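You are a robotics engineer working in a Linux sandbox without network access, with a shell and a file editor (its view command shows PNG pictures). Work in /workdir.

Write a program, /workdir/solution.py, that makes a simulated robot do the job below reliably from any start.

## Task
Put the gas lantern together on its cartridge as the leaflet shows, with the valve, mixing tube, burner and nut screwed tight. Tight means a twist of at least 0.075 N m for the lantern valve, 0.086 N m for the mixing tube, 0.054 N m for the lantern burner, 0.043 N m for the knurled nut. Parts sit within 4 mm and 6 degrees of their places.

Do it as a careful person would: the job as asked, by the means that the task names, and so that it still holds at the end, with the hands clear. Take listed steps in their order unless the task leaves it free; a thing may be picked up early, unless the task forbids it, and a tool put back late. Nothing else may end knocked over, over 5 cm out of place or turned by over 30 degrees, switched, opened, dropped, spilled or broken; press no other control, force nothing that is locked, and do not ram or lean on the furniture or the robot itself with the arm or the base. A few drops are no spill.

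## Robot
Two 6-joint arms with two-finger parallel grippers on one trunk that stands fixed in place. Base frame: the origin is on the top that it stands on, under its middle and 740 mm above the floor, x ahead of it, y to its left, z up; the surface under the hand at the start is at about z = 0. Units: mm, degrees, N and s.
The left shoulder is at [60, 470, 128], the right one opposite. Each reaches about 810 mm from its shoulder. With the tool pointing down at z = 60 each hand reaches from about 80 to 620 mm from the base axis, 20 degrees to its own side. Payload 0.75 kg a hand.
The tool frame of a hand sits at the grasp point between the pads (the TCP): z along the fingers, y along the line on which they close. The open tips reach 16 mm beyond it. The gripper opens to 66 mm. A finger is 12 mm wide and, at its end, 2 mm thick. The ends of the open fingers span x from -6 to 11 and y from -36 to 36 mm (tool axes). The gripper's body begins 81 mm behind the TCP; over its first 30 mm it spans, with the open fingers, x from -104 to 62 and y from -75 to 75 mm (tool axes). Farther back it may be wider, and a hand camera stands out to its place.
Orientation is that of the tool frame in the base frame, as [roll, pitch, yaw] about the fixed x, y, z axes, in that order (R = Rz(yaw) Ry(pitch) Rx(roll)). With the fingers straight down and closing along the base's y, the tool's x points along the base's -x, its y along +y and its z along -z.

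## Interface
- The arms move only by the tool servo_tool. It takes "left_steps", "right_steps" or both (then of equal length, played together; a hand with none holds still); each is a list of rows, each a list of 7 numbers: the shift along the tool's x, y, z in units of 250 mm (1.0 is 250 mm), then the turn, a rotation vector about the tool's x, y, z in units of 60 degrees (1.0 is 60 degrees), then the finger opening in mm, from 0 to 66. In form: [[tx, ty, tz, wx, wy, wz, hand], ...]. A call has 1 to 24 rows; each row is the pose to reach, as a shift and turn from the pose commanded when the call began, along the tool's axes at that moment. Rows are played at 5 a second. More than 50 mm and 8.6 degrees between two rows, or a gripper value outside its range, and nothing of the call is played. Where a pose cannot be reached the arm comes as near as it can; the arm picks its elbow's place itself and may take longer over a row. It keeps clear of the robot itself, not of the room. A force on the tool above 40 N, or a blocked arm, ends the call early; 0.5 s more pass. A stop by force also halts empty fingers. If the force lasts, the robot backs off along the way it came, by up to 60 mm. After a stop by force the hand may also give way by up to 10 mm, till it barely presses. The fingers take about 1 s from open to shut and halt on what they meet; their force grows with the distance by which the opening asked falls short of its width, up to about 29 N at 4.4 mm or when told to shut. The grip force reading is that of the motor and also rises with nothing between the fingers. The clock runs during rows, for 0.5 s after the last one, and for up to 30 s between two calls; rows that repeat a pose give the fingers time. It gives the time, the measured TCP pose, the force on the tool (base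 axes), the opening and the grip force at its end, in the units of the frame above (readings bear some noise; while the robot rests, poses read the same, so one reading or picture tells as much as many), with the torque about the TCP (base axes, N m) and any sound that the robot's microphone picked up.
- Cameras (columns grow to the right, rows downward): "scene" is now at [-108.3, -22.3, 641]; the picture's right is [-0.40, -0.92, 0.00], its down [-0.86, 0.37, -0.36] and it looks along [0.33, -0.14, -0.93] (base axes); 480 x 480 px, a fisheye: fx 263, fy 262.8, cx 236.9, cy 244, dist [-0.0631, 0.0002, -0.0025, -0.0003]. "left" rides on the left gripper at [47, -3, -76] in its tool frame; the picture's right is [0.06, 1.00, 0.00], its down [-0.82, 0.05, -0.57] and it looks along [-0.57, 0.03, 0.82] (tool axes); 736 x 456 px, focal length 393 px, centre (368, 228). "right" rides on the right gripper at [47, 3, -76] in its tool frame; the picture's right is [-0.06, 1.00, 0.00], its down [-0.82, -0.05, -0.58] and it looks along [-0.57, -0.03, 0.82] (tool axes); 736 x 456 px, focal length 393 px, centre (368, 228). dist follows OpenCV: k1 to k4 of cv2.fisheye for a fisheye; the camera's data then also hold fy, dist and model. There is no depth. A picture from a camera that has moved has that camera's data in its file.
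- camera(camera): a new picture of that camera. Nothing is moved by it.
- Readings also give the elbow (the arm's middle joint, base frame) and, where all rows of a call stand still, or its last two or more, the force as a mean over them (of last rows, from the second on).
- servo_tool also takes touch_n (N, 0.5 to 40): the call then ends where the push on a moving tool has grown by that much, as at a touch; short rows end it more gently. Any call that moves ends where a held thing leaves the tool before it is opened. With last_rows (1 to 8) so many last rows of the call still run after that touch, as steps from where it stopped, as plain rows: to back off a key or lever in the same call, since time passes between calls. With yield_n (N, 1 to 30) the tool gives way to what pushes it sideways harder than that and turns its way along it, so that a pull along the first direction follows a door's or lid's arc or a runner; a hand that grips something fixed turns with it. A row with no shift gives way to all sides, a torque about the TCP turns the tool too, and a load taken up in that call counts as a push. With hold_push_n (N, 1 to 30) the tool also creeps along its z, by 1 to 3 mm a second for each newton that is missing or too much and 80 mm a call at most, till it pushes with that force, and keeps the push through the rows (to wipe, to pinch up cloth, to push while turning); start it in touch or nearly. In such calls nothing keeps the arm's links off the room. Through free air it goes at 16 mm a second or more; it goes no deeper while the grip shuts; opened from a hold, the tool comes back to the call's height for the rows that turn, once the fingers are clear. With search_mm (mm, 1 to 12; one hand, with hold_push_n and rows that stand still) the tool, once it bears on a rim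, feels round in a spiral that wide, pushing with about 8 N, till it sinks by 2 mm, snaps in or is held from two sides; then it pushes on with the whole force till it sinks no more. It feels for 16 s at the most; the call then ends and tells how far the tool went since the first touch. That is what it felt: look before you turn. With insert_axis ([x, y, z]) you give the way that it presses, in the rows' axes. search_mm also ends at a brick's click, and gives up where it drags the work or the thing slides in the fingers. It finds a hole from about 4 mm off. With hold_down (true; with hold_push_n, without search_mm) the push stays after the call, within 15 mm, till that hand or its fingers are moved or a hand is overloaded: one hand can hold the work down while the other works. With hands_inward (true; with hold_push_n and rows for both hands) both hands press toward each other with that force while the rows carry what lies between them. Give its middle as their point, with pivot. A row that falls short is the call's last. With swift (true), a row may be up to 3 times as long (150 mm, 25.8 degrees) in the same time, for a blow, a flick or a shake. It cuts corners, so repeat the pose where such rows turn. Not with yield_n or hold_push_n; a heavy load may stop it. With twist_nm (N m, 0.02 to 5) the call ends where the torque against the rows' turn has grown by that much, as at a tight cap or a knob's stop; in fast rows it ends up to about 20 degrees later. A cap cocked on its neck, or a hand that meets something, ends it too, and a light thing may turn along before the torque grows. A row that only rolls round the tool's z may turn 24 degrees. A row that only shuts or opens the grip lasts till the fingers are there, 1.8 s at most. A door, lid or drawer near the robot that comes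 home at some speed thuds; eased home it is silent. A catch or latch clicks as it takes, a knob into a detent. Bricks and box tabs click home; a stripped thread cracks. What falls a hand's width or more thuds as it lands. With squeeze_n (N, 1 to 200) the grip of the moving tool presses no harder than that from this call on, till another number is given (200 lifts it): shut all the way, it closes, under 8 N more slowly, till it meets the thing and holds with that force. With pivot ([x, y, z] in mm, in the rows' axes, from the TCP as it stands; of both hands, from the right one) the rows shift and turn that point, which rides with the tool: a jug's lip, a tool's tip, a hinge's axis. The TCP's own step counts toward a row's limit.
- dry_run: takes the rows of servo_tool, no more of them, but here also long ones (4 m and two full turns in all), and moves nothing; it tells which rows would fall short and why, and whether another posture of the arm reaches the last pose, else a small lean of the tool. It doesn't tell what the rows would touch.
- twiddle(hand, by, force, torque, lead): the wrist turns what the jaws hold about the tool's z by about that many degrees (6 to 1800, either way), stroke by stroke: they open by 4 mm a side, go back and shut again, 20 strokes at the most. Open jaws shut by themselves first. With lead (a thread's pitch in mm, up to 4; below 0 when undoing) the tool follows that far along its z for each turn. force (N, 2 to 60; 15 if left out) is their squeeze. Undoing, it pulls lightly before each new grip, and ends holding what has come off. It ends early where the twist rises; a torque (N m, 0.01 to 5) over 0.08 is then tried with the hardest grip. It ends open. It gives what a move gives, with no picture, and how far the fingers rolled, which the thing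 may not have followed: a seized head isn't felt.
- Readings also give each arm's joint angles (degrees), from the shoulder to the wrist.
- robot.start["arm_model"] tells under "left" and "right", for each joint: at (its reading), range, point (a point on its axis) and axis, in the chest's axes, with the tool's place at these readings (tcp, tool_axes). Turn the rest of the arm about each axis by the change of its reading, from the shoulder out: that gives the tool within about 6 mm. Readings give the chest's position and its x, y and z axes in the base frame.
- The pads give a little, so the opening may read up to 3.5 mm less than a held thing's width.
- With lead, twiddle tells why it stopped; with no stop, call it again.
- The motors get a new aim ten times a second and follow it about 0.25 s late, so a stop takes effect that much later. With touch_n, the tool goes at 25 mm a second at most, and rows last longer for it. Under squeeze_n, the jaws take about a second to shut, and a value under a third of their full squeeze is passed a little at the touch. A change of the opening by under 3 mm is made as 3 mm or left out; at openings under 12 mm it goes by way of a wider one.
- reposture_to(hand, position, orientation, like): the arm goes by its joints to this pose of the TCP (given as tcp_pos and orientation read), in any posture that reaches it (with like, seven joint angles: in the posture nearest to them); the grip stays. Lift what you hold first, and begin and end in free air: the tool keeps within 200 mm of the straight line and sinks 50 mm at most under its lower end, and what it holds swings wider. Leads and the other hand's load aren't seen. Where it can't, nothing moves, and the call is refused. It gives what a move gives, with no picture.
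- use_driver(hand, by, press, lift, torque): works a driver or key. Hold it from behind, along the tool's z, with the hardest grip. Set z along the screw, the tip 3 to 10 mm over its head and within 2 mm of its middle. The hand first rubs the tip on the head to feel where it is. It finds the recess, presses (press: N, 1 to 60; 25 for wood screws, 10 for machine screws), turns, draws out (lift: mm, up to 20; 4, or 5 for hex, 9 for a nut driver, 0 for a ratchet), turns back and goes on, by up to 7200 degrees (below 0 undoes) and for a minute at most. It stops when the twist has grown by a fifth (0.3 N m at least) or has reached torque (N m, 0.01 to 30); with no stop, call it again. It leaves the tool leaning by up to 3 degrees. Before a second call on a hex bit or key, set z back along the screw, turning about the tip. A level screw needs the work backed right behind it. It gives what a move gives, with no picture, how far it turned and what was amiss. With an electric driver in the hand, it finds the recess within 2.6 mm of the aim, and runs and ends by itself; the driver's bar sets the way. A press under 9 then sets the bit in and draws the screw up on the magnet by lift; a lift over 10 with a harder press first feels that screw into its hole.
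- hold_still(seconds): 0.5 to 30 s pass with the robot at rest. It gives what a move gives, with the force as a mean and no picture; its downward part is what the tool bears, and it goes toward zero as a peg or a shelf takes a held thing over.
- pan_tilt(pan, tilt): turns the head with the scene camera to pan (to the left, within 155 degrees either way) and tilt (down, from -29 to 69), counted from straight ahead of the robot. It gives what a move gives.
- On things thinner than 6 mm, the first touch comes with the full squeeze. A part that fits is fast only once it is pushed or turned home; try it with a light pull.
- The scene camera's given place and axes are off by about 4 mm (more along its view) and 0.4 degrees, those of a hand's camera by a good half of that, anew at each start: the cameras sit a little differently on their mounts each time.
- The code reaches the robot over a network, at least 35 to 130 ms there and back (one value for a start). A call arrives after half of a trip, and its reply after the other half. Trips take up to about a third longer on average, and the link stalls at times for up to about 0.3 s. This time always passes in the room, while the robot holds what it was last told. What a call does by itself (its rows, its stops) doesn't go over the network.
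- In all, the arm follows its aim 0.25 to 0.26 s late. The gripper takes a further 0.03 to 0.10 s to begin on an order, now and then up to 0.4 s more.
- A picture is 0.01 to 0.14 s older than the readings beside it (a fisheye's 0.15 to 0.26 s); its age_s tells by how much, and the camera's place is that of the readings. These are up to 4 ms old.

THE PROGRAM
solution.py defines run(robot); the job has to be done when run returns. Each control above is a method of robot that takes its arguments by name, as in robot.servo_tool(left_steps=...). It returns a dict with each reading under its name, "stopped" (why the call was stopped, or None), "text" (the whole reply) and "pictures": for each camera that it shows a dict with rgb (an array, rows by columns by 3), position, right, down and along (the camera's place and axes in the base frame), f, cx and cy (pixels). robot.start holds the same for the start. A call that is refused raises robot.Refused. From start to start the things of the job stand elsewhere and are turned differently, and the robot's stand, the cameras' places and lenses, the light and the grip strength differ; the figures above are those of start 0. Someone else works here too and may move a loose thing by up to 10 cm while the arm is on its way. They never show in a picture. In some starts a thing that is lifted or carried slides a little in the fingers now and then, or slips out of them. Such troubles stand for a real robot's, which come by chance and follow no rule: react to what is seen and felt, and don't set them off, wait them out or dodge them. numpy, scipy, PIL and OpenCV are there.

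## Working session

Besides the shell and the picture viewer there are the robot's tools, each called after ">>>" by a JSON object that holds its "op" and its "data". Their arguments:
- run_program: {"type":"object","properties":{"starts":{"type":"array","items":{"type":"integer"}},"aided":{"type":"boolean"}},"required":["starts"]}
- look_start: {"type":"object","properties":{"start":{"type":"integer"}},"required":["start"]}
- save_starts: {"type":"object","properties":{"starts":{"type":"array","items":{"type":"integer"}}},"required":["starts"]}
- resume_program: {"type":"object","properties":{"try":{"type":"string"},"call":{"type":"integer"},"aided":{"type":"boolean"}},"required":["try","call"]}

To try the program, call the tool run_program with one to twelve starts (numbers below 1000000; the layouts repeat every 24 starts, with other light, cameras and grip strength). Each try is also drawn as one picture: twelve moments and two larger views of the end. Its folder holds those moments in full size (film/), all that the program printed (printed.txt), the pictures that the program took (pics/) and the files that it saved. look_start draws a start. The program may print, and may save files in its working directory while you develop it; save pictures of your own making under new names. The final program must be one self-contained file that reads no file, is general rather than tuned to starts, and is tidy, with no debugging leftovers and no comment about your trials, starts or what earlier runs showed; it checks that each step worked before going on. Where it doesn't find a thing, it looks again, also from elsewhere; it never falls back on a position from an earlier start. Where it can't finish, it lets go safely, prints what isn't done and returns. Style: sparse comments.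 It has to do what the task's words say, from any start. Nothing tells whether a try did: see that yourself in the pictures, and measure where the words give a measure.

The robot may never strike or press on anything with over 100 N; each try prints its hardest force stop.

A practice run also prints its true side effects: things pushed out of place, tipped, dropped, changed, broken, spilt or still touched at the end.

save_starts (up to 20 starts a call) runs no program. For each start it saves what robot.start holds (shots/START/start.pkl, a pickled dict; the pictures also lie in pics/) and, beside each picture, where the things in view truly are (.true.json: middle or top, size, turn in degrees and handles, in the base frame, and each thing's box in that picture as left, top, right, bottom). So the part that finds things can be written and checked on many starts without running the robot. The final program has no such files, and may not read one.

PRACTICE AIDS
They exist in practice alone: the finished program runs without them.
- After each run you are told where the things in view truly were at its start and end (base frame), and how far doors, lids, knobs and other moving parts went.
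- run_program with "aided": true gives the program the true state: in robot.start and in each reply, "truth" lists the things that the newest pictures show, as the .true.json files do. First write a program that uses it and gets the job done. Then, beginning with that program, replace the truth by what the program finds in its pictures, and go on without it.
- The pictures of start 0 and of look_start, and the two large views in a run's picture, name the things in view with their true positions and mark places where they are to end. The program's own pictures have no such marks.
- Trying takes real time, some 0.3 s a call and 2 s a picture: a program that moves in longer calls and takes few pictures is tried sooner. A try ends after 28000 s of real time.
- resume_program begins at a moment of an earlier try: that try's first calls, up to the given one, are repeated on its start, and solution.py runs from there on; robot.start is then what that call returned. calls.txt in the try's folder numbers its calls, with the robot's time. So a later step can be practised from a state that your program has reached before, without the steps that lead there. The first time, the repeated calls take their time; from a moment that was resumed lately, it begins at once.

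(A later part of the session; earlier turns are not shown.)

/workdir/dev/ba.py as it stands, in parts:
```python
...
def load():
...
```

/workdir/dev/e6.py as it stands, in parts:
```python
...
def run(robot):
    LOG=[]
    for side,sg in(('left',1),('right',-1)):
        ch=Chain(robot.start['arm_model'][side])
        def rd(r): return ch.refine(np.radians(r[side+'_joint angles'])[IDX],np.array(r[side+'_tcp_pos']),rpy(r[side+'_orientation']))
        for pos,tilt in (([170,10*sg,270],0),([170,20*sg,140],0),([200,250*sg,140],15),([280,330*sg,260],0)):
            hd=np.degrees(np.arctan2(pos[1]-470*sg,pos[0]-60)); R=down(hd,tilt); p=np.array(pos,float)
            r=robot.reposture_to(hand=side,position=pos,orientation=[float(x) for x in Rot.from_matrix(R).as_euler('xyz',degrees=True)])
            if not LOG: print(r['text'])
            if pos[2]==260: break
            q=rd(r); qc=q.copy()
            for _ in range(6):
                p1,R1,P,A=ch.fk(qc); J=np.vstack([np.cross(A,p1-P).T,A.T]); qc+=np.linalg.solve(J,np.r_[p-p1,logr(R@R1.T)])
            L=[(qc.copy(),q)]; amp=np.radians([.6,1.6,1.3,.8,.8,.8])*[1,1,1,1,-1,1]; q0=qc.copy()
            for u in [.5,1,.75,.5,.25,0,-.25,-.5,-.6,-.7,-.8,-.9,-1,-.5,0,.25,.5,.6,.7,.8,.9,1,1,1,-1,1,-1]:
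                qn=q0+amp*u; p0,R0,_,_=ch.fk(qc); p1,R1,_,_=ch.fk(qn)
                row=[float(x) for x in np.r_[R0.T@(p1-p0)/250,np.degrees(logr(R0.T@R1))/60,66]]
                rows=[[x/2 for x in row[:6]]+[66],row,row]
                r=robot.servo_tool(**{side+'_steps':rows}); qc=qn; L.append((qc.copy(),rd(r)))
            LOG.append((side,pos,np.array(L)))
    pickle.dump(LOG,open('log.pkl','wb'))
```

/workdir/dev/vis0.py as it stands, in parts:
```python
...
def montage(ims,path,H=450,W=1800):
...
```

```bash
cd /workdir; cat > src/a_geom.py <<'E'
"""Puts the gas lantern together on its cartridge.

The outlines of the parts are fitted to the hand cameras' pictures. One filter follows where the parts
are and how far the arms truly lie from their readings; the arms are steered by that estimate.
Lengths are in mm, angles in radians, poses are 4 x 4 matrices.
"""
import cv2
import numpy as np

DEG = np.pi / 180
UP = np.array([0, 0, 1.])


# ---------------------------------------------------------------- poses

def rot(v):
    return cv2.Rodrigues(np.asarray(v, float))[0]


def rotvec(R):
    v = np.array([R[2, 1] - R[1, 2], R[0, 2] - R[2, 0], R[1, 0] - R[0, 1]]) / 2
    s, c = np.linalg.norm(v), (np.trace(R) - 1) / 2
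    return v * np.arctan2(s, c) / max(s, 1e-12) if c > -.99 else cv2.Rodrigues(R)[0].ravel()


def pose(t=(0, 0, 0), R=np.eye(3)):
    T = np.eye(4)
    T[:3, :3], T[:3, 3] = R, t
    return T


def inv(T):
    return pose(-T[:3, :3].T @ T[:3, 3], T[:3, :3].T)


def apply(T, P):
    return P @ T[:3, :3].T + T[:3, 3]


def moved(T, d):
    """T shifted by d[:3] and turned about its own origin by d[3:]."""
    return pose(T[:3, 3] + d[:3], rot(d[3:]) @ T[:3, :3])


def gap(A, B):
    """The move that takes B to A."""
    return np.r_[A[:3, 3] - B[:3, 3], rotvec(A[:3, :3] @ B[:3, :3].T)]


def raised(T, z):
    return pose(z * UP) @ T


def skew(v):
    return np.array([[0, -v[2], v[1]], [v[2], 0, -v[0]], [-v[1], v[0], 0]])


def unit(v):
    return v / np.maximum(np.linalg.norm(v, axis=-1, keepdims=True), 1e-9)


def bearing(v):
    return np.arctan2(v[1], v[0])


def toward(angle):
    return np.array([np.cos(angle), np.sin(angle), 0])


def wrap(angle, period=2 * np.pi):
    return (angle + period / 2) % period - period / 2


def squared(columns):
    u, _, vt = np.linalg.svd(np.array(columns, float).T)
    return u @ vt


def spread(xy=0., z=0., tilt=0., yaw=0.):
    """Standard deviations of a pose, from mm and degrees."""
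    return np.array([xy, xy, z, tilt * DEG, tilt * DEG, yaw * DEG])


# ---------------------------------------------------------------- shapes

class Lathe:
    """A body of revolution, from closed anticlockwise (r, z) outlines; marks are further circles."""

    def __init__(self, *outlines, marks=(), crease=25, clear=False):
        corners, sides = [], []
        for line in outlines:
            line = np.array(line, float)
            run = np.roll(line, -1, 0) - line
            normal = unit(np.c_[run[:, 1], -run[:, 0]])
            for i, (r, z) in enumerate(line):
                if r > 0:
                    sharp = normal[i] @ normal[i - 1] < np.cos(crease * DEG)
                    corners.append([r, z, *normal[i - 1], *normal[i], sharp])
                if r > 0 or run[i, 0] > 0:
                    sides.append([r, z, *run[i], *normal[i]])
        corners += [[r, z, nr, nz, nr, nz, 1] for r, z, nr, nz in marks]
        self.corners, self.sides, self.clear = np.array(corners), np.array(sides), clear
        self.radius, self.height = self.corners[:, :2].max(0)

    def hides(self, P, eye):
        hit = np.zeros(len(P), bool)
        if self.clear:
            return hit
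        D = eye - P
        r, z, dr, dz = self.sides.T[:4]
        dz = np.where(np.abs(dz) < 1e-3, 1e-3, dz)
        a0, a1 = r + dr / dz * (P[:, 2:] - z), dr / dz * D[:, 2:]
        A = (D[:, :2] ** 2).sum(1)[:, None] - a1 ** 2
        B = (P[:, :2] * D[:, :2]).sum(1)[:, None] - a0 * a1
        disc = B * B - A * ((P[:, :2] ** 2).sum(1)[:, None] - a0 ** 2)
        for sign in (1, -1):
            t = (-B + sign * np.sqrt(np.maximum(disc, 0))) / np.where(np.abs(A) < 1e-9, 1e-9, A)
            along = (P[:, 2:] + t * D[:, 2:] - z) / dz
            hit |= ((disc > 0) & (t > 0) & (t < 1) & (along >= 0) & (along <= 1)).any(1)
        return hit

    def edges(self, eye, step):
        """Points and tangents of the creases and silhouettes that are seen from eye."""
        rows = []
        for i, (r, z, ar, az, br, bz, sharp) in enumerate(self.corners):
            n = max(10, int(2 * np.pi * r / step))
            a = (np.arange(n) + .37 * i) * 2 * np.pi / n
            out = eye[0] * np.cos(a) + eye[1] * np.sin(a) - r
            front, back = out * ar + (eye[2] - z) * az > 0, out * br + (eye[2] - z) * bz > 0
            a = a[front | back if sharp else front != back]
            rows.append(np.column_stack([a, np.tile([r, z, 0, 1, 0, ar + br, az + bz], (len(a), 1))]))
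        for r, z, dr, dz, nr, nz in self.sides[self.sides[:, 4] > 1e-3]:
            cos = (r - nz * (eye[2] - z) / nr) / max(np.hypot(*eye[:2]), 1e-6)
            n = int(np.hypot(dr, dz) / step + .5)
            if abs(cos) < 1 and n:
                rows += [[[bearing(eye) + sign * np.arccos(cos), r + k * dr, z + k * dz, dr, 0, dz, nr, nz]]
                         for sign in (1, -1) for k in (np.arange(n) + .5) / n]
        a, r, z, tr, ta, tz, nr, nz = np.vstack(rows).T
        c, s = np.cos(a), np.sin(a)
        P = np.c_[r * c, r * s, z]
        seen = ~self.hides(P + .15 * unit(np.c_[nr * c, nr * s, nz]), eye)
        return P[seen], unit(np.c_[tr * c - ta * s, tr * s + ta * c, tz])[seen]


def along_segments(A, B, step):
    n = (np.linalg.norm(B - A, axis=1) / step).astype(int)
    i = np.repeat(np.arange(len(A)), n)
    share = (np.arange(len(i)) - np.repeat(np.cumsum(n) - n, n) + 1) / (n[i] + 1)
    return A[i] + share[:, None] * (B - A)[i], unit(B - A)[i], i


class Prisms:
    """Convex solids, each given as (number of corners, angle of the first, (r, z) sections)."""

    def __init__(self, *solids):
        lines, self.solids = [], []
        for n, first, sections in solids:
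            a = first * DEG + np.arange(n) * 2 * np.pi / n
            rings = [np.c_[r * np.cos(a), r * np.sin(a), np.full(n, z)] for r, z in sections]
            walls = [unit(np.cross(np.roll(lo, -1, 0) - lo, hi - lo)) for lo, hi in zip(rings, rings[1:])]
            faces = [np.tile(-UP, (n, 1))] + walls + [np.tile(UP, (n, 1))]
            for k, ring in enumerate(rings):
                lines += zip(ring, np.roll(ring, -1, 0), faces[k], faces[k + 1])
            for k, wall in enumerate(walls):
                lines += zip(rings[k], rings[k + 1], np.roll(wall, 1, 0), wall)
            N = np.vstack(walls + [UP, -UP])
            self.solids.append((N, (N * np.vstack(rings[:-1] + [rings[-1][0], rings[0][0]])).sum(1)))
        self.lines = np.array(lines)
        self.radius, self.height = np.hypot(*self.lines[:, 0, :2].T).max(), self.lines[:, 0, 2].max()

    def hides(self, P, eye):
        hit = np.zeros(len(P), bool)
        for N, level in self.solids:
            rate = (eye - P) @ N.T
            t = (level - P @ N.T) / np.where(np.abs(rate) < 1e-9, 1e-9, rate)
            hit |= np.maximum(np.where(rate < 0, t, 0).max(1), 0) < np.minimum(np.where(rate >= 0, t, 1).min(1), 1)
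        return hit

    def edges(self, eye, step):
        lines = self.lines[((eye - self.lines[:, :1]) * self.lines[:, 2:]).sum(2).max(1) > 0]
        P, T, i = along_segments(lines[:, 0], lines[:, 1], step)
        seen = ~self.hides(P + .15 * (lines[i, 2] + lines[i, 3]), eye)
        return P[seen], T[seen]


class Fingers:
    """The fingers' sharp edges and their outlines in the tool frame, at one opening."""
    LINES = np.array([[(7.5, .09, 16), (-1.66, .01, 16)], [(-1.66, .01, 16), (-23.5, 6.04, -45)],
                      [(8.4, 2.51, 15), (15.73, 17.8, -20.97)]])
    OUTLINE = np.array([(7.5, 0, 16.5), (-3, 0, 16.5), (-27, 6.5, -48), (-27, 60, -48), (30, 60, -48),
                        (29, 18, -45), (19.5, 20, -36), (7.5, 1.5, 16.5)])
    radius, height = 30, 0

    def __init__(self, width):
        self.lines = np.vstack([(self.LINES + [0, width / 2, 0]) * [1, s, 1] for s in (1, -1)])
        self.outlines = [(self.OUTLINE + [0, width / 2, 0]) * [1, s, 1] for s in (1, -1)]

    def edges(self, eye, step):
        return along_segments(self.lines[:, 0], self.lines[:, 1], step)[:2]


def wire(r, z):
    return [(r + 1.3 * np.cos(a), z + 1.3 * np.sin(a)) for a in np.arange(8) * np.pi / 4]


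SHAPES = {
    'cartridge': Lathe([(0, 0), (56.8, 0), (56.8, 2.1), (57.1, 2.1), (57.1, 11.7), (54.2, 11.7), (54.2, 55.8),
                        (49.3, 67), (36.2, 76.5), (17, 81.3), (17, 85.7), (4.8, 85.7), (4.8, 91.6), (3.9, 94.7),
                        (0, 94.7)], marks=[(11.85, 85.7, 0, 1)], crease=40),
    'valve': Lathe([(0, 0), (15.2, 0), (16, 1), (16, 28.6), (15.1, 30), (7.8, 30), (7.8, 42.7), (7.5, 43.7),
                    (4.1, 43.7), (4.1, 20), (0, 20)], crease=30),
    'holder': Prisms((4, 45, [(31.2, 0), (31.2, 11.7)]), (6, 0, [(6.5, 11.7), (6.5, 22.4), (4.2, 24.9)])),
    'jet': Prisms((6, 0, [(6.5, 8), (6.5, 18.5), (4.2, 21)])),
    'seat': Lathe([(8.45, 0), (41.9, 0), (41.9, 14.45), (39.9, 14.45), (39.9, 2.1), (33, 2.1), (33, 8.5),
                   (31.4, 8.5), (31.4, 2.1), (8.45, 2.1)]),
    'tube': Lathe([(0, 0), (13.75, 0), (13.75, 23.2), (12.05, 27.7), (6.95, 29.9), (6.95, 45.9), (4.7, 45.9),
                   (4.7, 52.9), (3.9, 54.7), (0, 54.7)], crease=28),
    'burner': Lathe([(0, 0), (11.9, 0), (11.9, 16.8), (11, 18.5), (3, 18.5), (3, 92.6), (1.95, 94), (0, 94)],
                    marks=[(3, 84.4, 1, 0)], crease=35),
    'mantle': Lathe([(3.5, 0), (8.4, 0), (14, 5), (14, 23.8), (9.9, 30), (3.5, 30)], crease=30),
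    'guard': Lathe(wire(36.3, 1.8), wire(36.3, 36.5), wire(36.3, 70.5), crease=100),
    'globe': Lathe([(27.5, 0), (29.9, 0), (29.9, 99.8), (27.5, 99.8)], clear=True),
    'shield': Lathe([(3.35, 0), (32.5, 0), (32.5, 2), (11.1, 3.5), (11.1, 12.8), (9.9, 13.5), (3.35, 13.5)]),
    'hood': Lathe([(3.45, 0), (47.1, 0), (47.1, 1.4), (18, 12.7), (18, 22.7), (16, 24.8), (3.45, 24.8)]),
    'nut': Lathe([(0, 0), (12.9, 0), (12.9, 13.1), (10.3, 17), (5.5, 19.6), (0, 20)],
                 marks=[(12.9, 13.1, 1, .5)], crease=60),
}
E
cat > src/b_vision.py <<'E'


# ---------------------------------------------------------------- pictures

class View:
    """One picture; points are given in its camera's frame."""

    def __init__(self, picture):
        self.rgb = np.ascontiguousarray(picture['rgb'])
        self.f, self.centre = float(picture['f']), np.array([picture['cx'], picture['cy']], np.float32) - .5
        self.dist = picture.get('dist')
        self.given = pose(picture['position'], squared([picture['right'], picture['down'], picture['along']]))
        self.size = np.array(self.rgb.shape[1::-1])
        self.smooth = cv2.GaussianBlur(self.rgb.astype(np.float32), (0, 0), .7)
        self.blind = np.ones(self.rgb.shape[:2], np.uint8)
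        self.blind[3:-3, 3:-3] = 0
        self.maps = None

    def project(self, X):
        u = X[..., :2] / np.maximum(X[..., 2:], 1)
        if self.dist is not None:
            r = np.maximum(np.linalg.norm(u, axis=-1, keepdims=True), 1e-6)
            a = np.arctan(r)
            u = u / r * a * (1 + a * a * (float(self.dist[0]) + a * a * float(self.dist[1] + self.dist[2])))
        return u * self.f + self.centre

    def pixel(self, u):
        u = np.clip(u + .5, 0, self.size - 1).astype(np.int32)
        return u[..., 1], u[..., 0]

    def cover(self, outlines):
        mask = np.zeros_like(self.blind)
        for X in outlines:
            cv2.fillPoly(mask, [self.project(X).round().astype(np.int32)], 1)
        self.blind |= cv2.dilate(mask, np.ones((11, 11), np.uint8))

    def outline(self, shape, T, pixels, others=()):
        """A shape's edge samples: points, picture points and normals, and which of them are in sight."""
        P, tangent = shape.edges(inv(T)[:3, 3], pixels * np.linalg.norm(apply(T, shape.height / 2 * UP)) / self.f)
        X = apply(T, P)
        u = self.project(X)
        run = unit(self.project(apply(T, P + .1 * tangent)) - u)
        free = X[:, 2] > 20
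        for other, S in others:
            free[free] = ~other.hides(apply(inv(S), X[free]), inv(S)[:3, 3])
        return X[free], u[free], (run[:, ::-1] * [1, -1])[free], self.blind[self.pixel(u[free])] == 0

    def edge_maps(self):
        """Edge strength, for each of eight directions."""
        if self.maps is None:
            coarse = self.dist is None
            image = cv2.GaussianBlur(np.sqrt(self.rgb.astype(np.float32) + 8) * 20, (0, 0), 1.1 if coarse else .6)
            gx, gy = cv2.Sobel(image, -1, 1, 0) / 8, cv2.Sobel(image, -1, 0, 1) / 8
            e = np.array([np.linalg.norm(gx * float(np.cos(a)) + gy * float(np.sin(a)), axis=2)
                          for a in np.arange(8) * np.pi / 8])
            e = np.maximum(e - .8 * np.roll(e, 4, 0), 0)
            self.maps = np.array([cv2.GaussianBlur(m, (0, 0), 1.2 if coarse else .5) for m in e / (e + 3)])
            self.maps -= .8 * cv2.GaussianBlur(self.maps.mean(0), (0, 0), 5)
            self.maps[:, self.blind > 0] = .03
        return self.maps

    def match(self, u, normal, reach):
        """Offset and strength of the best edge along each normal."""
        d = np.arange(-reach - .5, reach + .75, .5)
        line = u[:, None] + d[:, None] * normal[:, None]
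        aside = (normal[:, ::-1] * [-1, 1])[:, None]
        rgb = sum(cv2.remap(self.smooth, (line + k * aside).astype(np.float32), None, cv2.INTER_LINEAR,
                            borderMode=cv2.BORDER_REPLICATE) for k in (-1.5, 0, 1.5)) / 3
        g = np.linalg.norm(rgb[:, 2:] - rgb[:, :-2], axis=2) * np.sqrt(40 / (rgb.mean((1, 2)) + 15))[:, None]
        a, b, c, d = g[:, :-2], g[:, 1:-1], g[:, 2:], d[2:-2]
        peak = np.where((b >= a) & (b > c), b, 0)
        j = np.argmax(peak / (peak + 6) * np.exp(-.5 * (d / (.6 * reach)) ** 2), 1)
        a, b, c, peak = (m[np.arange(len(u)), j] for m in (a, b, c, peak))
        return d[j] + .5 * np.clip(.5 * (a - c) / np.minimum(a - 2 * b + c, -1e-6), -.5, .5), peak

    def slopes(self, X, normal, T):
        """How the edge points move along their normals with the pose."""
        g = np.c_[normal, -(normal * X[:, :2]).sum(1) / X[:, 2]] * self.f / X[:, 2:]
        return np.c_[g, np.cross(X - T[:3, 3], g)]


def samples(n):
    """Evenly scattered points in the six-dimensional cube from -1 to 1."""
    return 2 * ((.5 + np.arange(n)[:, None] * 1.1127756842787055 ** -np.arange(1, 7)) % 1) - 1


def scan(view, shape, T, cov, others=(), keep=3):
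    """Tries the poses that cov allows around T; gives the best few as (score, pose)."""
    X, _, normal, _ = view.outline(shape, T, 4 if view.dist is None else 2, others)
    if len(X) < 12:
        return []
    pick = np.linspace(0, len(X) - 1, min(len(X), 130)).astype(int)
    X, normal = X[pick], normal[pick]
    root = np.linalg.cholesky(cov + 1e-12 * np.eye(6))
    _, pixels, axes = np.linalg.svd(view.slopes(X, normal, T) @ root / np.sqrt(len(X)), full_matrices=False)
    cells = np.maximum(pixels * (2.2 if view.dist is None else 4), 1)
    z = 2.4 * samples(int(min(np.prod(cells), 30000))) * (cells > 1)
    moves = (z @ axes @ root.T).astype(np.float32)
    direction = np.round(np.arctan2(normal[:, 1], normal[:, 0]) * 8 / np.pi).astype(int) % 8
    levers = np.array([np.c_[np.eye(3), -skew(x - T[:3, 3])] for x in X], np.float32).reshape(-1, 6).T
    shifts, score = [], []
    for chunk in np.array_split(moves, len(moves) // 3000 + 1):
        u = view.project(X.astype(np.float32) + (chunk @ levers).reshape(len(chunk), -1, 3))
        score.append(view.edge_maps()[(direction, *view.pixel(u))].mean(1))
        shifts.append(u[:, ::16])
    score, shifts, best = np.concatenate(score), np.concatenate(shifts), []
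    while len(best) < keep and score.max() > -1:
        i = np.argmax(score)
        best.append((score[i], moved(T, moves[i].astype(float))))
        score[np.abs(shifts - shifts[i]).max((1, 2)) < 6] = -1
    return best


class Fit:
    """A shape's pose fitted to a picture's edges from start, under the prior (mean, cov)."""

    def __init__(self, view, shape, start, mean, cov, others=()):
        self.T, self.score, self.count, self.share = start, 0., 0, 0.
        prior = np.linalg.inv(cov + 1e-12 * np.eye(6))
        for reach in (6, 4, 3, 2.5, 2.5):
            X, u, normal, seen = view.outline(shape, self.T, 3.5, others)
            if seen.sum() < 15:
                return
            off, strength = view.match(u[seen], normal[seen], reach)
            J, d = view.slopes(X[seen], normal[seen], self.T), np.zeros(6)
            for _ in range(3):
                w = (strength > 1.5) * strength / (strength + 6) / (1 + ((J @ d - off) * 5 / reach) ** 2)
                self.info = J.T @ (J * w[:, None])
                d = np.linalg.solve(self.info + prior, J.T @ (w * off) - prior @ gap(self.T, mean))
            self.T, miss = moved(self.T, d), J @ d - off
        self.slope = J.T @ (w * miss)
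        self.count, self.share = seen.sum(), seen.mean()
        self.score = np.mean(strength / (strength + 3) * np.exp(-.5 * (miss / .7) ** 2))
        self.merit = self.score * self.share ** .3 - .004 * gap(self.T, mean) @ prior @ gap(self.T, mean)


# ---------------------------------------------------------------- estimate

class Filter:
    """Kalman filter over the errors of all frames."""

    def __init__(self, frames=26):
        self.x, self.P, self.used = np.zeros(6 * frames), np.zeros((6 * frames, 6 * frames)), 0

    def claim(self):
        self.used += 6
        return slice(self.used - 6, self.used)

    def forget(self, slot, sigma):
        self.x[slot] = self.P[slot] = self.P[:, slot] = 0
        self.loosen(slot, sigma)

    def loosen(self, slot, sigma):
        self.P[slot, slot] += np.diag(np.square(sigma))

    def relative(self, eye, frame):
        """The frame's pose as seen from eye, and its slopes with the state."""
        (A, JA), (B, JB) = eye.locate(), frame.locate()
        J, R = JB - JA, A[:3, :3].T
        return inv(A) @ B, np.vstack([R @ (J[:3] - skew(B[:3, 3]) @ J[3:]), R @ J[3:]])

    def absorb(self, eye, frame, fit, noise, gate=np.inf):
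        """Takes a fit in, unless it disagrees with the estimate by more than gate."""
        damp = np.linalg.inv(np.eye(6) + fit.info @ noise)
        info, slope, before = damp @ fit.info, damp @ fit.slope, self.x.copy()
        for _ in range(3):
            T, H = self.relative(eye, frame)
            cov = H @ self.P @ H.T
            gain = np.linalg.inv(np.eye(6) + info @ cov)
            pull = gain @ (info @ (gap(T, fit.T) - H @ (self.x - before)) + slope)
            self.x = before - self.P @ H.T @ pull
        self.surprise = pull @ (cov + noise) @ pull
        if self.surprise > gate:
            self.x = before
            return False
        self.P -= self.P @ H.T @ gain @ info @ H @ self.P
        self.P = (self.P + self.P.T) / 2
        return True


class Frame:
    """An uncertain pose in a parent frame."""

    def __init__(self, est, parent=None, T=np.eye(4), sigma=np.zeros(6)):
        self.est, self.slot = est, est.claim()
        self.put(parent, T, sigma)

    def put(self, parent, T, sigma):
        self.parent, self.rest = parent, T
        self.est.forget(self.slot, sigma)

    @property
    def local(self):
        return moved(self.rest, self.est.x[self.slot])

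    @property
    def T(self):
        return self.locate()[0]

    def locate(self):
        """The pose in the base frame, and the twist that each state gives it."""
        T, J = self.parent.locate() if self.parent else (np.eye(4), np.zeros((6, len(self.est.x))))
        R, T = T[:3, :3], T @ self.local
        J[:, self.slot] = np.block([[R, skew(T[:3, 3]) @ R], [np.zeros((3, 3)), R]])
        return T, J
E
cat > dev/t_scene.py <<'E'
import sys,pickle,json,glob,time
exec(open('src/a_geom.py').read()+open('src/b_vision.py').read())
np.set_printoptions(suppress=True,precision=2,linewidth=200)
NAMES={'cartridge':'gas cartridge','valve':'lantern valve','holder':'jet holder','seat':'globe seat','tube':'mixing tube','burner':'lantern burner','mantle':'mesh mantle','guard':'wire guard','globe':'glass globe','shield':'heat shield','hood':'lantern hood','nut':'knurled nut'}
def truth(s):
    T=json.load(open(f'shots/{s}/pics/000_scene.true.json')); T=T if isinstance(T,list) else T['things']
    out={}
    for n,m in NAMES.items():
        for t in T:
            if t['name']==m:
                p=np.array(t['centre'][:2]); a=np.radians(t['yaw'])
                if n=='cartridge': p=p+8.1*toward(a-np.pi/2)[:2]
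                if n=='valve': p=p+9.5*toward(a+np.pi/2)[:2]
                out[n]=p
    return out
if __name__=='__main__':
  for s in map(int,sys.argv[1:]):
    D=pickle.load(open(f'shots/{s}/start.pkl','rb')); v=View(D['pictures']['scene']); tr=truth(s); t0=time.time(); res=[]
    for n in NAMES:
        c=[]
        for x in np.arange(-50,451,80):
            for y in np.arange(-440,441,80):
                for yaw in ((0,30,60) if n=='holder' else (0,)):
                    T=inv(v.given)@pose([x,y,0],rot([0,0,yaw*DEG])); R=v.given[:3,:3].T; cov=np.zeros((6,6)); cov[:3,:3]=R@np.diag([20**2,19**2,0])@R.T
                    c+=[(sc,(v.given@P)[:2,3]) for sc,P in scan(v,SHAPES[n],T,cov,keep=2)]
        c.sort(key=lambda a:-a[0]); u=[]
        for sc,p in c:
            if all(np.linalg.norm(p-q)>25 for _,q in u): u.append((sc,p))
            if len(u)>30: break
        if n in tr:
            k=[i for i,(sc,p) in enumerate(u) if np.linalg.norm(p-tr[n])<18]
            res.append('%s %s'%(n[:4],'%d(%.2f/%.2f,%.0f)'%(k[0],u[k[0]][0],u[0 if k[0] else 1][0],np.linalg.norm(u[k[0]][1]-tr[n])) if k else 'X'))
    print(s,'%.0fs'%(time.time()-t0),*res,flush=True)
E
head -c 400 shots/0/pics/000_scene.true.json; echo; python3 dev/t_scene.py 0 1 2 3 10 5
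```

```text
{"time_s": 0.0, "things": [{"name": "globe seat", "centre": [1.0, 225.0, 8.0], "size": [84.0, 84.0, 15.0], "yaw": -90.0, "tilt": 0, "foot_top_z": [0.0, 15.0], "box": [112, 315, 148, 352]}, {"name": "mesh mantle", "centre": [272.0, 276.0, 15.0], "size": [28.0, 28.0, 30.0], "yaw": -87.0, "tilt": 0, "foot_top_z": [0.0, 30.0], "box": [85, 244, 96, 255]}, {"name": "wire guard", "centre": [267.0, -214.0
0 5s cart 0(0.53/0.31,6) valv 0(0.52/0.50,5) hold 0(0.43/0.36,2) seat 0(0.44/0.34,5) tube 1(0.45/0.45,3) burn 1(0.32/0.32,5) mant 3(0.46/0.57,4) guar X glob 12(0.27/0.35,8) shie 4(0.32/0.40,5) hood 0(0.51/0.43,7) nut 0(0.66/0.58,4)
1 5s cart 0(0.56/0.35,2) valv 0(0.54/0.46,4) hold 0(0.51/0.43,3) seat 0(0.47/0.33,5) tube 1(0.42/0.47,9) burn 0(0.38/0.38,9) mant 2(0.45/0.54,5) guar 3(0.28/0.40,1) glob 0(0.40/0.36,7) shie 1(0.39/0.47,2) hood 0(0.61/0.43,5) nut 4(0.52/0.59,8)
2 5s cart 0(0.53/0.28,3) valv 0(0.55/0.49,5) hold 0(0.45/0.40,1) seat 1(0.38/0.39,2) tube 1(0.44/0.54,0) burn 0(0.36/0.35,1) mant 4(0.41/0.53,4) guar 4(0.27/0.38,8) glob 4(0.32/0.34,3) shie 2(0.35/0.43,3) hood 0(0.56/0.41,4) nut 0(0.65/0.60,3)
3 5s cart 0(0.55/0.27,2) valv 0(0.51/0.48,3) hold 0(0.49/0.38,2) seat 0(0.40/0.32,3) tube 2(0.44/0.45,2) burn 14(0.27/0.33,1) mant 6(0.39/0.54,2) guar 4(0.24/0.40,7) glob 13(0.25/0.36,5) shie 1(0.35/0.42,3) hood 0(0.50/0.45,1) nut 0(0.65/0.60,2)
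10 5s cart 0(0.56/0.31,3) valv 3(0.41/0.50,4) hold 0(0.44/0.38,1) seat 0(0.45/0.42,6) tube 2(0.39/0.42,7) burn 6(0.29/0.40,1) mant 10(0.28/0.53,3) guar 2(0.32/0.38,5) glob 1(0.36/0.38,1) shie 0(0.53/0.45,1) hood 0(0.54/0.47,1) nut 0(0.60/0.57,5)
5 5s cart 0(0.54/0.30,11) valv 0(0.55/0.50,9) hold 0(0.50/0.43,10) seat 0(0.44/0.37,7) tube 1(0.46/0.47,12) burn 4(0.31/0.35,12) mant 5(0.39/0.56,12) guar 5(0.23/0.40,9) glob 1(0.34/0.35,8) shie 3(0.36/0.45,7) hood 0(0.58/0.44,6) nut 0(0.66/0.59,9)
```

```bash
cd /workdir; cat > dev/t_col.py <<'E'
import sys; sys.argv=sys.argv[:1]
exec(open('dev/t_scene.py').read())
F={}
for s in range(24):
    D=pickle.load(open(f'shots/{s}/start.pkl','rb')); v=View(D['pictures']['scene']); tr=truth(s); W=inv(v.given)
    L=np.log(v.smooth+8); g=np.array([(x,y,0) for x in range(0,400,15) for y in range(-400,400,15)],float)
    table=np.median(L[v.pixel(v.project(apply(W,g)))],0)
    for n,p in tr.items():
        R=v.given[:3,:3].T; cov=np.zeros((6,6)); cov[:3,:3]=R@np.diag([6**2,5.5**2,0])@R.T
        c=max((scan(v,SHAPES[n],W@pose([*p,0],rot([0,0,y*DEG])),cov,keep=1)[0] for y in ((0,30,60) if n=='holder' else (0,))),key=lambda a:a[0]); p=(v.given@c[1])[:3,3]
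        sh=SHAPES[n]; a=np.arange(12)*np.pi/6; ring=np.c_[np.cos(a),np.sin(a),0*a]
        inside=L[v.pixel(v.project(apply(W,p+ring*sh.radius*.5+UP*min(sh.height/2,15))))].mean(0)-table
        out=L[v.pixel(v.project(apply(W,p+ring*(sh.radius+14))))]-table
        def feat(c): return np.stack([c.mean(-1),c[...,0]-c[...,2],c[...,1]-(c[...,0]+c[...,2])/2],-1)
        o=feat(np.median(out,0))
        F.setdefault(n,[]).append(np.r_[feat(inside),o,feat(inside)-o])
    if s<24: print(s,np.exp(table)-8,end=' | ')
print()
for n,f in F.items(): f=np.array(f); print(n,len(f),'mean',f.mean(0),'sd',f.std(0))
E
python3 dev/t_col.py
```

```text
0 [123.13 124.31 128.29] | 1 [124.72 127.26 130.32] | 2 [134.72 133.81 136.35] | 3 [127.68 129.21 130.27] | 4 [123.26 122.62 126.32] | 5 [126.43 120.38 121.02] | 6 [133.53 131.7  133.95] | 7 [120.37 122.34 123.88] | 8 [130.15 127.48 128.02] | 9 [129.26 128.66 133.44] | 10 [148.04 145.1  146.59] | 11 [110.39 109.42 113.27] | 12 [120.33 114.82 118.24] | 13 [131.27 127.4  126.9 ] | 14 [133.78 138.13 142.78] | 15 [103.63 103.1  104.05] | 16 [123.21 123.83 126.18] | 17 [130.32 132.65 138.03] | 18 [127.71 123.4  122.89] | 19 [117.29 117.57 120.71] | 20 [107.88 105.8  109.03] | 21 [124.35 121.51 124.19] | 22 [111.83 111.47 120.57] | 23 [113.91 119.11 127.45] | 
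cartridge 24 mean [-0.21  1.12  0.01 -0.14  0.13 -0.01 -0.07  0.99  0.02] sd [0.03 0.03 0.01 0.04 0.05 0.02 0.03 0.06 0.02]
valve 24 mean [-0.67  0.44  0.1  -0.03  0.   -0.01 -0.64  0.44  0.1 ] sd [0.18 0.11 0.03 0.03 0.01 0.01 0.17 0.11 0.03]
holder 24 mean [-0.22  0.65  0.08 -0.01 -0.02  0.   -0.21  0.67  0.07] sd [0.05 0.03 0.01 0.03 0.01 0.   0.04 0.03 0.01]
seat 24 mean [-0.8  -0.16  0.31 -0.01 -0.03  0.01 -0.8  -0.13  0.3 ] sd [0.1  0.03 0.05 0.04 0.01 0.   0.08 0.03 0.05]
tube 24 mean [-0.57  1.07  0.3  -0.1  -0.01  0.   -0.47  1.09  0.3 ] sd [0.07 0.07 0.02 0.04 0.01 0.01 0.06 0.07 0.02]
burner 24 mean [-0.2   0.01  0.   -0.12 -0.01  0.01 -0.08  0.03 -0.  ] sd [0.08 0.01 0.   0.04 0.01 0.   0.09 0.01 0.01]
mantle 24 mean [ 0.06  0.06  0.01 -0.06 -0.01  0.01  0.12  0.07  0.  ] sd [0.07 0.01 0.   0.06 0.01 0.   0.06 0.01 0.  ]
guard 24 mean [-0.04 -0.01  0.01 -0.01 -0.02  0.   -0.03  0.01  0.  ] sd [0.03 0.01 0.   0.03 0.01 0.   0.03 0.01 0.  ]
globe 24 mean [-0.1  -0.02  0.04  0.02 -0.01  0.01 -0.12 -0.01  0.03] sd [0.02 0.   0.   0.03 0.01 0.   0.02 0.   0.01]
shield 24 mean [ 0.1   0.03  0.    0.11 -0.02  0.   -0.02  0.04 -0.  ] sd [0.11 0.01 0.   0.02 0.   0.   0.12 0.01 0.  ]
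hood 24 mean [-0.6  -0.15  0.3   0.12 -0.02  0.   -0.71 -0.13  0.3 ] sd [0.03 0.01 0.01 0.03 0.01 0.   0.03 0.01 0.01]
nut 24 mean [-0.21  1.04  0.31  0.08 -0.02  0.   -0.29  1.06  0.3 ] sd [0.08 0.07 0.03 0.03 0.01 0.   0.08 0.07 0.03]
```

```bash
cd /workdir; cat > dev/t_scene2.py <<'E'
import sys; A=sys.argv[1:]; sys.argv=sys.argv[:1]
exec(open('dev/t_scene.py').read())
TINTS={'cartridge':(-.1,1,.02),'valve':(-.64,.44,.1),'holder':(-.21,.67,.07),'seat':(-.8,-.13,.3),'tube':(-.47,1.09,.3),'burner':(-.08,.03,0),'mantle':(.12,.07,0),'guard':(-.03,.01,0),'globe':(-.12,-.01,.03),'shield':(0,.04,0),'hood':(-.71,-.13,.3),'nut':(-.29,1.06,.3)}
RING=np.array([toward(a) for a in np.arange(12)*np.pi/6])
def tint(v,X):
    r,g,b=np.log(v.smooth[v.pixel(v.project(X))]+8).T
    return np.c_[(r+g+b)/3,r-b,g-(r+b)/2]
def odd(v,n,T,table):
    sh=SHAPES[n]; want=np.array(TINTS[n])
    around=np.median(tint(v,apply(T,RING*(sh.radius+14))),0); inside=tint(v,apply(T,RING*sh.radius/2+UP*min(sh.height/2,15))).mean(0)
    z=np.r_[(inside-around-want)/(np.array([.1,.025,.012])+.18*np.abs(want)+.03*abs(want[1])),(around-table)/[.15,.12 if n=='cartridge' else .03,.02]]
    return np.log1p(z@z/6)
for s in map(int,A):
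    D=pickle.load(open(f'shots/{s}/start.pkl','rb')); v=View(D['pictures']['scene']); tr=truth(s); t0=time.time(); res=[]; W=inv(v.given)
    table=np.median(tint(v,apply(W,np.array([(x,y,0) for x in range(0,400,15) for y in range(-400,400,15)],float))),0)
    for n in NAMES:
        c=[]
        for x in np.arange(-50,451,80):
            for y in np.arange(-440,441,80):
                for yaw in ((0,30,60) if n=='holder' else (0,)):
                    T=W@pose([x,y,0],rot([0,0,yaw*DEG])); R=v.given[:3,:3].T; cov=np.zeros((6,6)); cov[:3,:3]=R@np.diag([20**2,19**2,0])@R.T
                    c+=[(sc-.15*odd(v,n,P,table),(v.given@P)[:2,3]) for sc,P in scan(v,SHAPES[n],T,cov,keep=3)]
        c.sort(key=lambda a:-a[0]); u=[]
        for sc,p in c:
            if all(np.linalg.norm(p-q)>25 for _,q in u): u.append((sc,p))
            if len(u)>30: break
        if n in tr:
            k=[i for i,(sc,p) in enumerate(u) if np.linalg.norm(p-tr[n])<20]
            res.append('%s %s'%(n[:4],'%d(%.0f/%.0f,%.0f)'%(k[0],100*u[k[0]][0],100*u[0 if k[0] else 1][0],np.linalg.norm(u[k[0]][1]-tr[n])) if k else 'X'))
    print(s,*res,flush=True)
E
(OMP_NUM_THREADS=1 python3 dev/t_scene2.py $(seq 0 11) > /tmp/o1 &  OMP_NUM_THREADS=1 python3 dev/t_scene2.py $(seq 12 23) > /tmp/o2; wait; cat /tmp/o1 /tmp/o2)
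```

```text
0 cart 0(51/21,6) valv 0(46/39,5) hold 0(43/19,2) seat 0(42/22,5) tube 0(43/34,3) burn 1(27/28,5) mant 0(43/26,4) guar 0(19/17,18) glob 0(27/18,8) shie 0(30/28,5) hood 0(50/40,7) nut 0(64/55,4)
1 cart 0(52/26,5) valv 0(49/26,4) hold 0(51/24,3) seat 0(44/25,5) tube 0(40/24,9) burn 1(34/35,9) mant 0(44/27,5) guar 0(27/22,1) glob 0(39/21,7) shie 0(37/29,2) hood 0(57/34,5) nut 1(49/55,8)
2 cart 0(50/15,4) valv 0(47/22,3) hold 0(45/21,1) seat 0(29/23,2) tube 0(42/40,0) burn 0(33/28,1) mant 0(39/23,4) guar 0(27/18,8) glob 0(31/31,3) shie 0(34/24,3) hood 0(54/33,4) nut 0(64/58,3)
3 cart 0(53/23,2) valv 0(50/27,3) hold 0(48/23,2) seat 0(37/22,3) tube 0(43/29,2) burn 2(24/25,1) mant 0(37/15,2) guar 0(23/18,7) glob 0(25/18,5) shie 0(33/27,3) hood 0(50/41,1) nut 0(64/57,2)
4 cart 0(53/31,2) valv 0(46/39,2) hold 0(46/23,5) seat 0(41/21,5) tube 0(46/45,3) burn 0(31/27,1) mant 0(39/19,5) guar 0(27/18,5) glob 0(37/21,7) shie 0(31/22,5) hood 0(52/36,4) nut 0(65/52,5)
5 cart 0(51/23,11) valv 0(50/40,9) hold 0(50/18,10) seat 0(41/22,7) tube 1(44/45,12) burn 1(28/31,12) mant 0(38/24,12) guar 0(22/16,9) glob 0(34/30,8) shie 0(33/28,7) hood 0(56/35,6) nut 0(63/57,9)
6 cart 0(50/17,7) valv 0(54/26,6) hold 0(44/19,7) seat 0(42/28,2) tube 0(41/35,5) burn 1(29/29,2) mant 0(48/20,8) guar 0(23/18,4) glob 0(28/20,9) shie 1(23/24,10) hood 0(53/39,6) nut 0(64/52,6)
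7 cart 0(45/31,8) valv 0(49/22,5) hold 0(48/22,11) seat 0(40/25,12) tube 1(40/44,7) burn 0(34/29,11) mant 0(40/29,9) guar 0(27/21,5) glob 0(27/24,4) shie 0(30/29,5) hood 0(56/43,5) nut 0(64/59,6)
8 cart 0(50/26,7) valv 0(46/37,4) hold 0(48/25,5) seat 0(34/24,5) tube 0(44/40,4) burn 0(32/29,2) mant 0(33/28,7) guar 0(23/19,13) glob 0(26/23,9) shie 0(29/27,9) hood 0(52/37,10) nut 0(64/55,7)
9 cart 0(52/26,4) valv 0(49/36,7) hold 0(48/25,8) seat 0(45/23,5) tube 0(46/45,8) burn 0(32/32,8) mant 0(45/31,6) guar 0(27/18,15) glob 0(41/22,14) shie 0(31/25,8) hood 0(56/40,11) nut 0(64/60,12)
10 cart 0(48/23,3) valv 1(35/47,4) hold 0(42/22,1) seat 0(43/34,6) tube 0(32/30,7) burn 27(13/26,1) mant 1(23/29,3) guar 0(31/15,5) glob 0(35/25,1) shie 0(31/18,1) hood 0(52/38,1) nut 0(58/52,5)
11 cart 0(51/21,5) valv 0(52/21,1) hold 0(44/19,2) seat 0(42/22,3) tube 0(44/35,1) burn 0(33/31,4) mant 0(38/29,3) guar 0(27/19,4) glob 0(25/21,5) shie 0(32/23,3) hood 0(52/31,3) nut 0(63/53,4)
12 cart 0(51/30,6) valv 0(54/26,6) hold 0(48/26,8) seat 0(38/21,3) tube 0(41/34,7) burn 1(26/29,5) mant 0(35/17,4) guar 0(27/23,8) glob 0(23/17,5) shie 0(34/24,5) hood 0(53/27,5) nut 0(58/50,4)
13 cart 0(53/20,4) valv 0(47/39,5) hold 0(37/18,7) seat 0(39/22,1) tube 1(38/41,8) burn 1(28/29,10) mant 0(32/19,3) guar 0(25/19,4) glob 0(28/19,11) shie 1(24/26,7) hood 0(50/36,6) nut 0(65/51,4)
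14 cart 0(52/22,2) valv 0(52/24,2) hold 0(51/24,4) seat 0(42/21,11) tube 0(43/41,7) burn 4(23/30,5) mant 0(34/21,6) guar 0(25/20,4) glob 0(33/24,1) shie 0(33/27,3) hood 0(54/31,4) nut 0(65/56,3)
15 cart 0(52/24,3) valv 0(49/23,7) hold 0(49/18,3) seat 0(33/21,7) tube 0(41/41,4) burn 2(23/31,8) mant 0(32/17,6) guar 0(22/17,4) glob 0(25/23,4) shie 1(20/21,4) hood 0(55/31,4) nut 0(63/53,4)
16 cart 0(49/25,3) valv 0(52/26,4) hold 0(41/22,7) seat 0(45/23,8) tube 0(44/40,4) burn 1(25/30,4) mant 0(43/20,4) guar 0(26/19,5) glob 0(28/21,5) shie 0(30/28,4) hood 0(51/35,3) nut 0(62/57,5)
17 cart 0(51/26,6) valv 0(48/34,6) hold 0(49/22,4) seat 0(46/25,8) tube 0(45/39,4) burn 2(25/27,5) mant 0(34/22,13) guar 0(26/19,12) glob 0(35/20,6) shie 0(40/32,5) hood 0(53/40,5) nut 0(65/57,6)
18 cart 0(52/22,1) valv 0(51/33,3) hold 0(42/21,3) seat 0(40/26,6) tube 0(45/37,6) burn 0(35/32,7) mant 0(39/19,5) guar 0(22/20,3) glob 0(33/22,3) shie 0(33/27,2) hood 0(48/43,5) nut 0(62/56,3)
19 cart 0(51/22,3) valv 0(50/27,6) hold 0(48/23,8) seat 0(43/25,13) tube 2(37/45,5) burn 2(27/30,5) mant 0(39/24,6) guar 0(28/22,5) glob 0(33/18,4) shie 0(27/27,2) hood 0(55/39,2) nut 0(64/55,2)
20 cart 0(52/32,7) valv 0(48/35,2) hold 0(49/22,4) seat 0(45/21,4) tube 1(42/46,5) burn 0(33/32,2) mant 0(43/22,5) guar 0(25/21,7) glob 0(27/17,6) shie 0(30/28,4) hood 0(55/38,4) nut 0(64/48,6)
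21 cart 0(50/24,13) valv 0(50/32,11) hold 0(46/21,9) seat 0(43/23,15) tube 0(41/27,10) burn 0(29/28,9) mant 0(39/23,13) guar 0(27/18,15) glob 0(36/20,11) shie 0(32/27,11) hood 0(58/36,9) nut 0(61/54,12)
22 cart 0(52/24,6) valv 0(53/21,4) hold 0(42/22,4) seat 0(47/22,5) tube 0(41/32,8) burn 0(36/28,4) mant 0(43/27,2) guar 0(30/20,11) glob 0(31/24,10) shie 0(42/30,7) hood 0(58/39,7) nut 0(63/50,6)
23 cart 0(54/19,2) valv 0(52/37,5) hold 0(45/20,3) seat 0(43/25,3) tube 1(41/44,5) burn 2(28/31,6) mant 0(43/17,5) guar 0(20/18,7) glob 0(28/23,4) shie 1(28/29,6) hood 0(59/32,1) nut 0(64/51,1)
```

```bash
cd /workdir; cat > dev/t_leaf.py <<'E'
import sys; A=sys.argv[1:]; sys.argv=sys.argv[:1]
exec(open('dev/t_scene.py').read())
sys.path.insert(0,'dev'); from vis0 import montage
ims=[]
for s in (0,5,21,10,2,7):
    D=pickle.load(open(f'shots/{s}/start.pkl','rb')); v=View(D['pictures']['scene']); W=inv(v.given)
    t=[t for t in json.load(open(f'shots/{s}/pics/000_scene.true.json'))['things'] if 'leaf' in t['name']]
    im=cv2.resize(v.rgb,None,fx=2,fy=2,interpolation=cv2.INTER_CUBIC)
    if t:
        t=t[0]; print(s,t); T=W@pose([*t['centre'][:2],0],rot([0,0,t['yaw']*DEG]))
        C=np.array([(-210,-96,0),(210,-96,0),(210,38,265),(-210,38,265.)]); P,_,_=along_segments(C,np.roll(C,-1,0),15)
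        for u in v.project(apply(T,P)): cv2.circle(im,tuple(((u+.5)*2).astype(int).tolist()),2,(255,0,255),-1)
    ims.append(im)
montage(ims,'pics/a.png',H=640,W=1950)
E
python3 dev/t_leaf.py
```

```text
0 {'name': 'lantern leaflet', 'centre': [433.0, -369.0, 133.0], 'size': [420.0, 193.0, 265.0], 'yaw': -89.0, 'tilt': 0, 'foot_top_z': [0.0, 265.0], 'box': [185, 57, 338, 182]}
5 {'name': 'lantern leaflet', 'centre': [500.0, -277.0, 133.0], 'size': [420.0, 193.0, 265.0], 'yaw': -91.0, 'tilt': 0, 'foot_top_z': [0.0, 265.0], 'box': [173, 58, 334, 170]}
21 {'name': 'lantern leaflet', 'centre': [447.0, -197.0, 133.0], 'size': [420.0, 193.0, 265.0], 'yaw': -84.0, 'tilt': 0, 'foot_top_z': [0.0, 265.0], 'box': [263, 157, 404, 269]}
2 {'name': 'lantern leaflet', 'centre': [462.0, -255.0, 133.0], 'size': [420.0, 193.0, 265.0], 'yaw': -102.0, 'tilt': 0, 'foot_top_z': [0.0, 265.0], 'box': [270, 94, 436, 233]}
7 {'name': 'lantern leaflet', 'centre': [424.0, -235.0, 133.0], 'size': [420.0, 193.0, 265.0], 'yaw': -90.0, 'tilt': 0, 'foot_top_z': [0.0, 265.0], 'box': [123, 88, 291, 226]}
```

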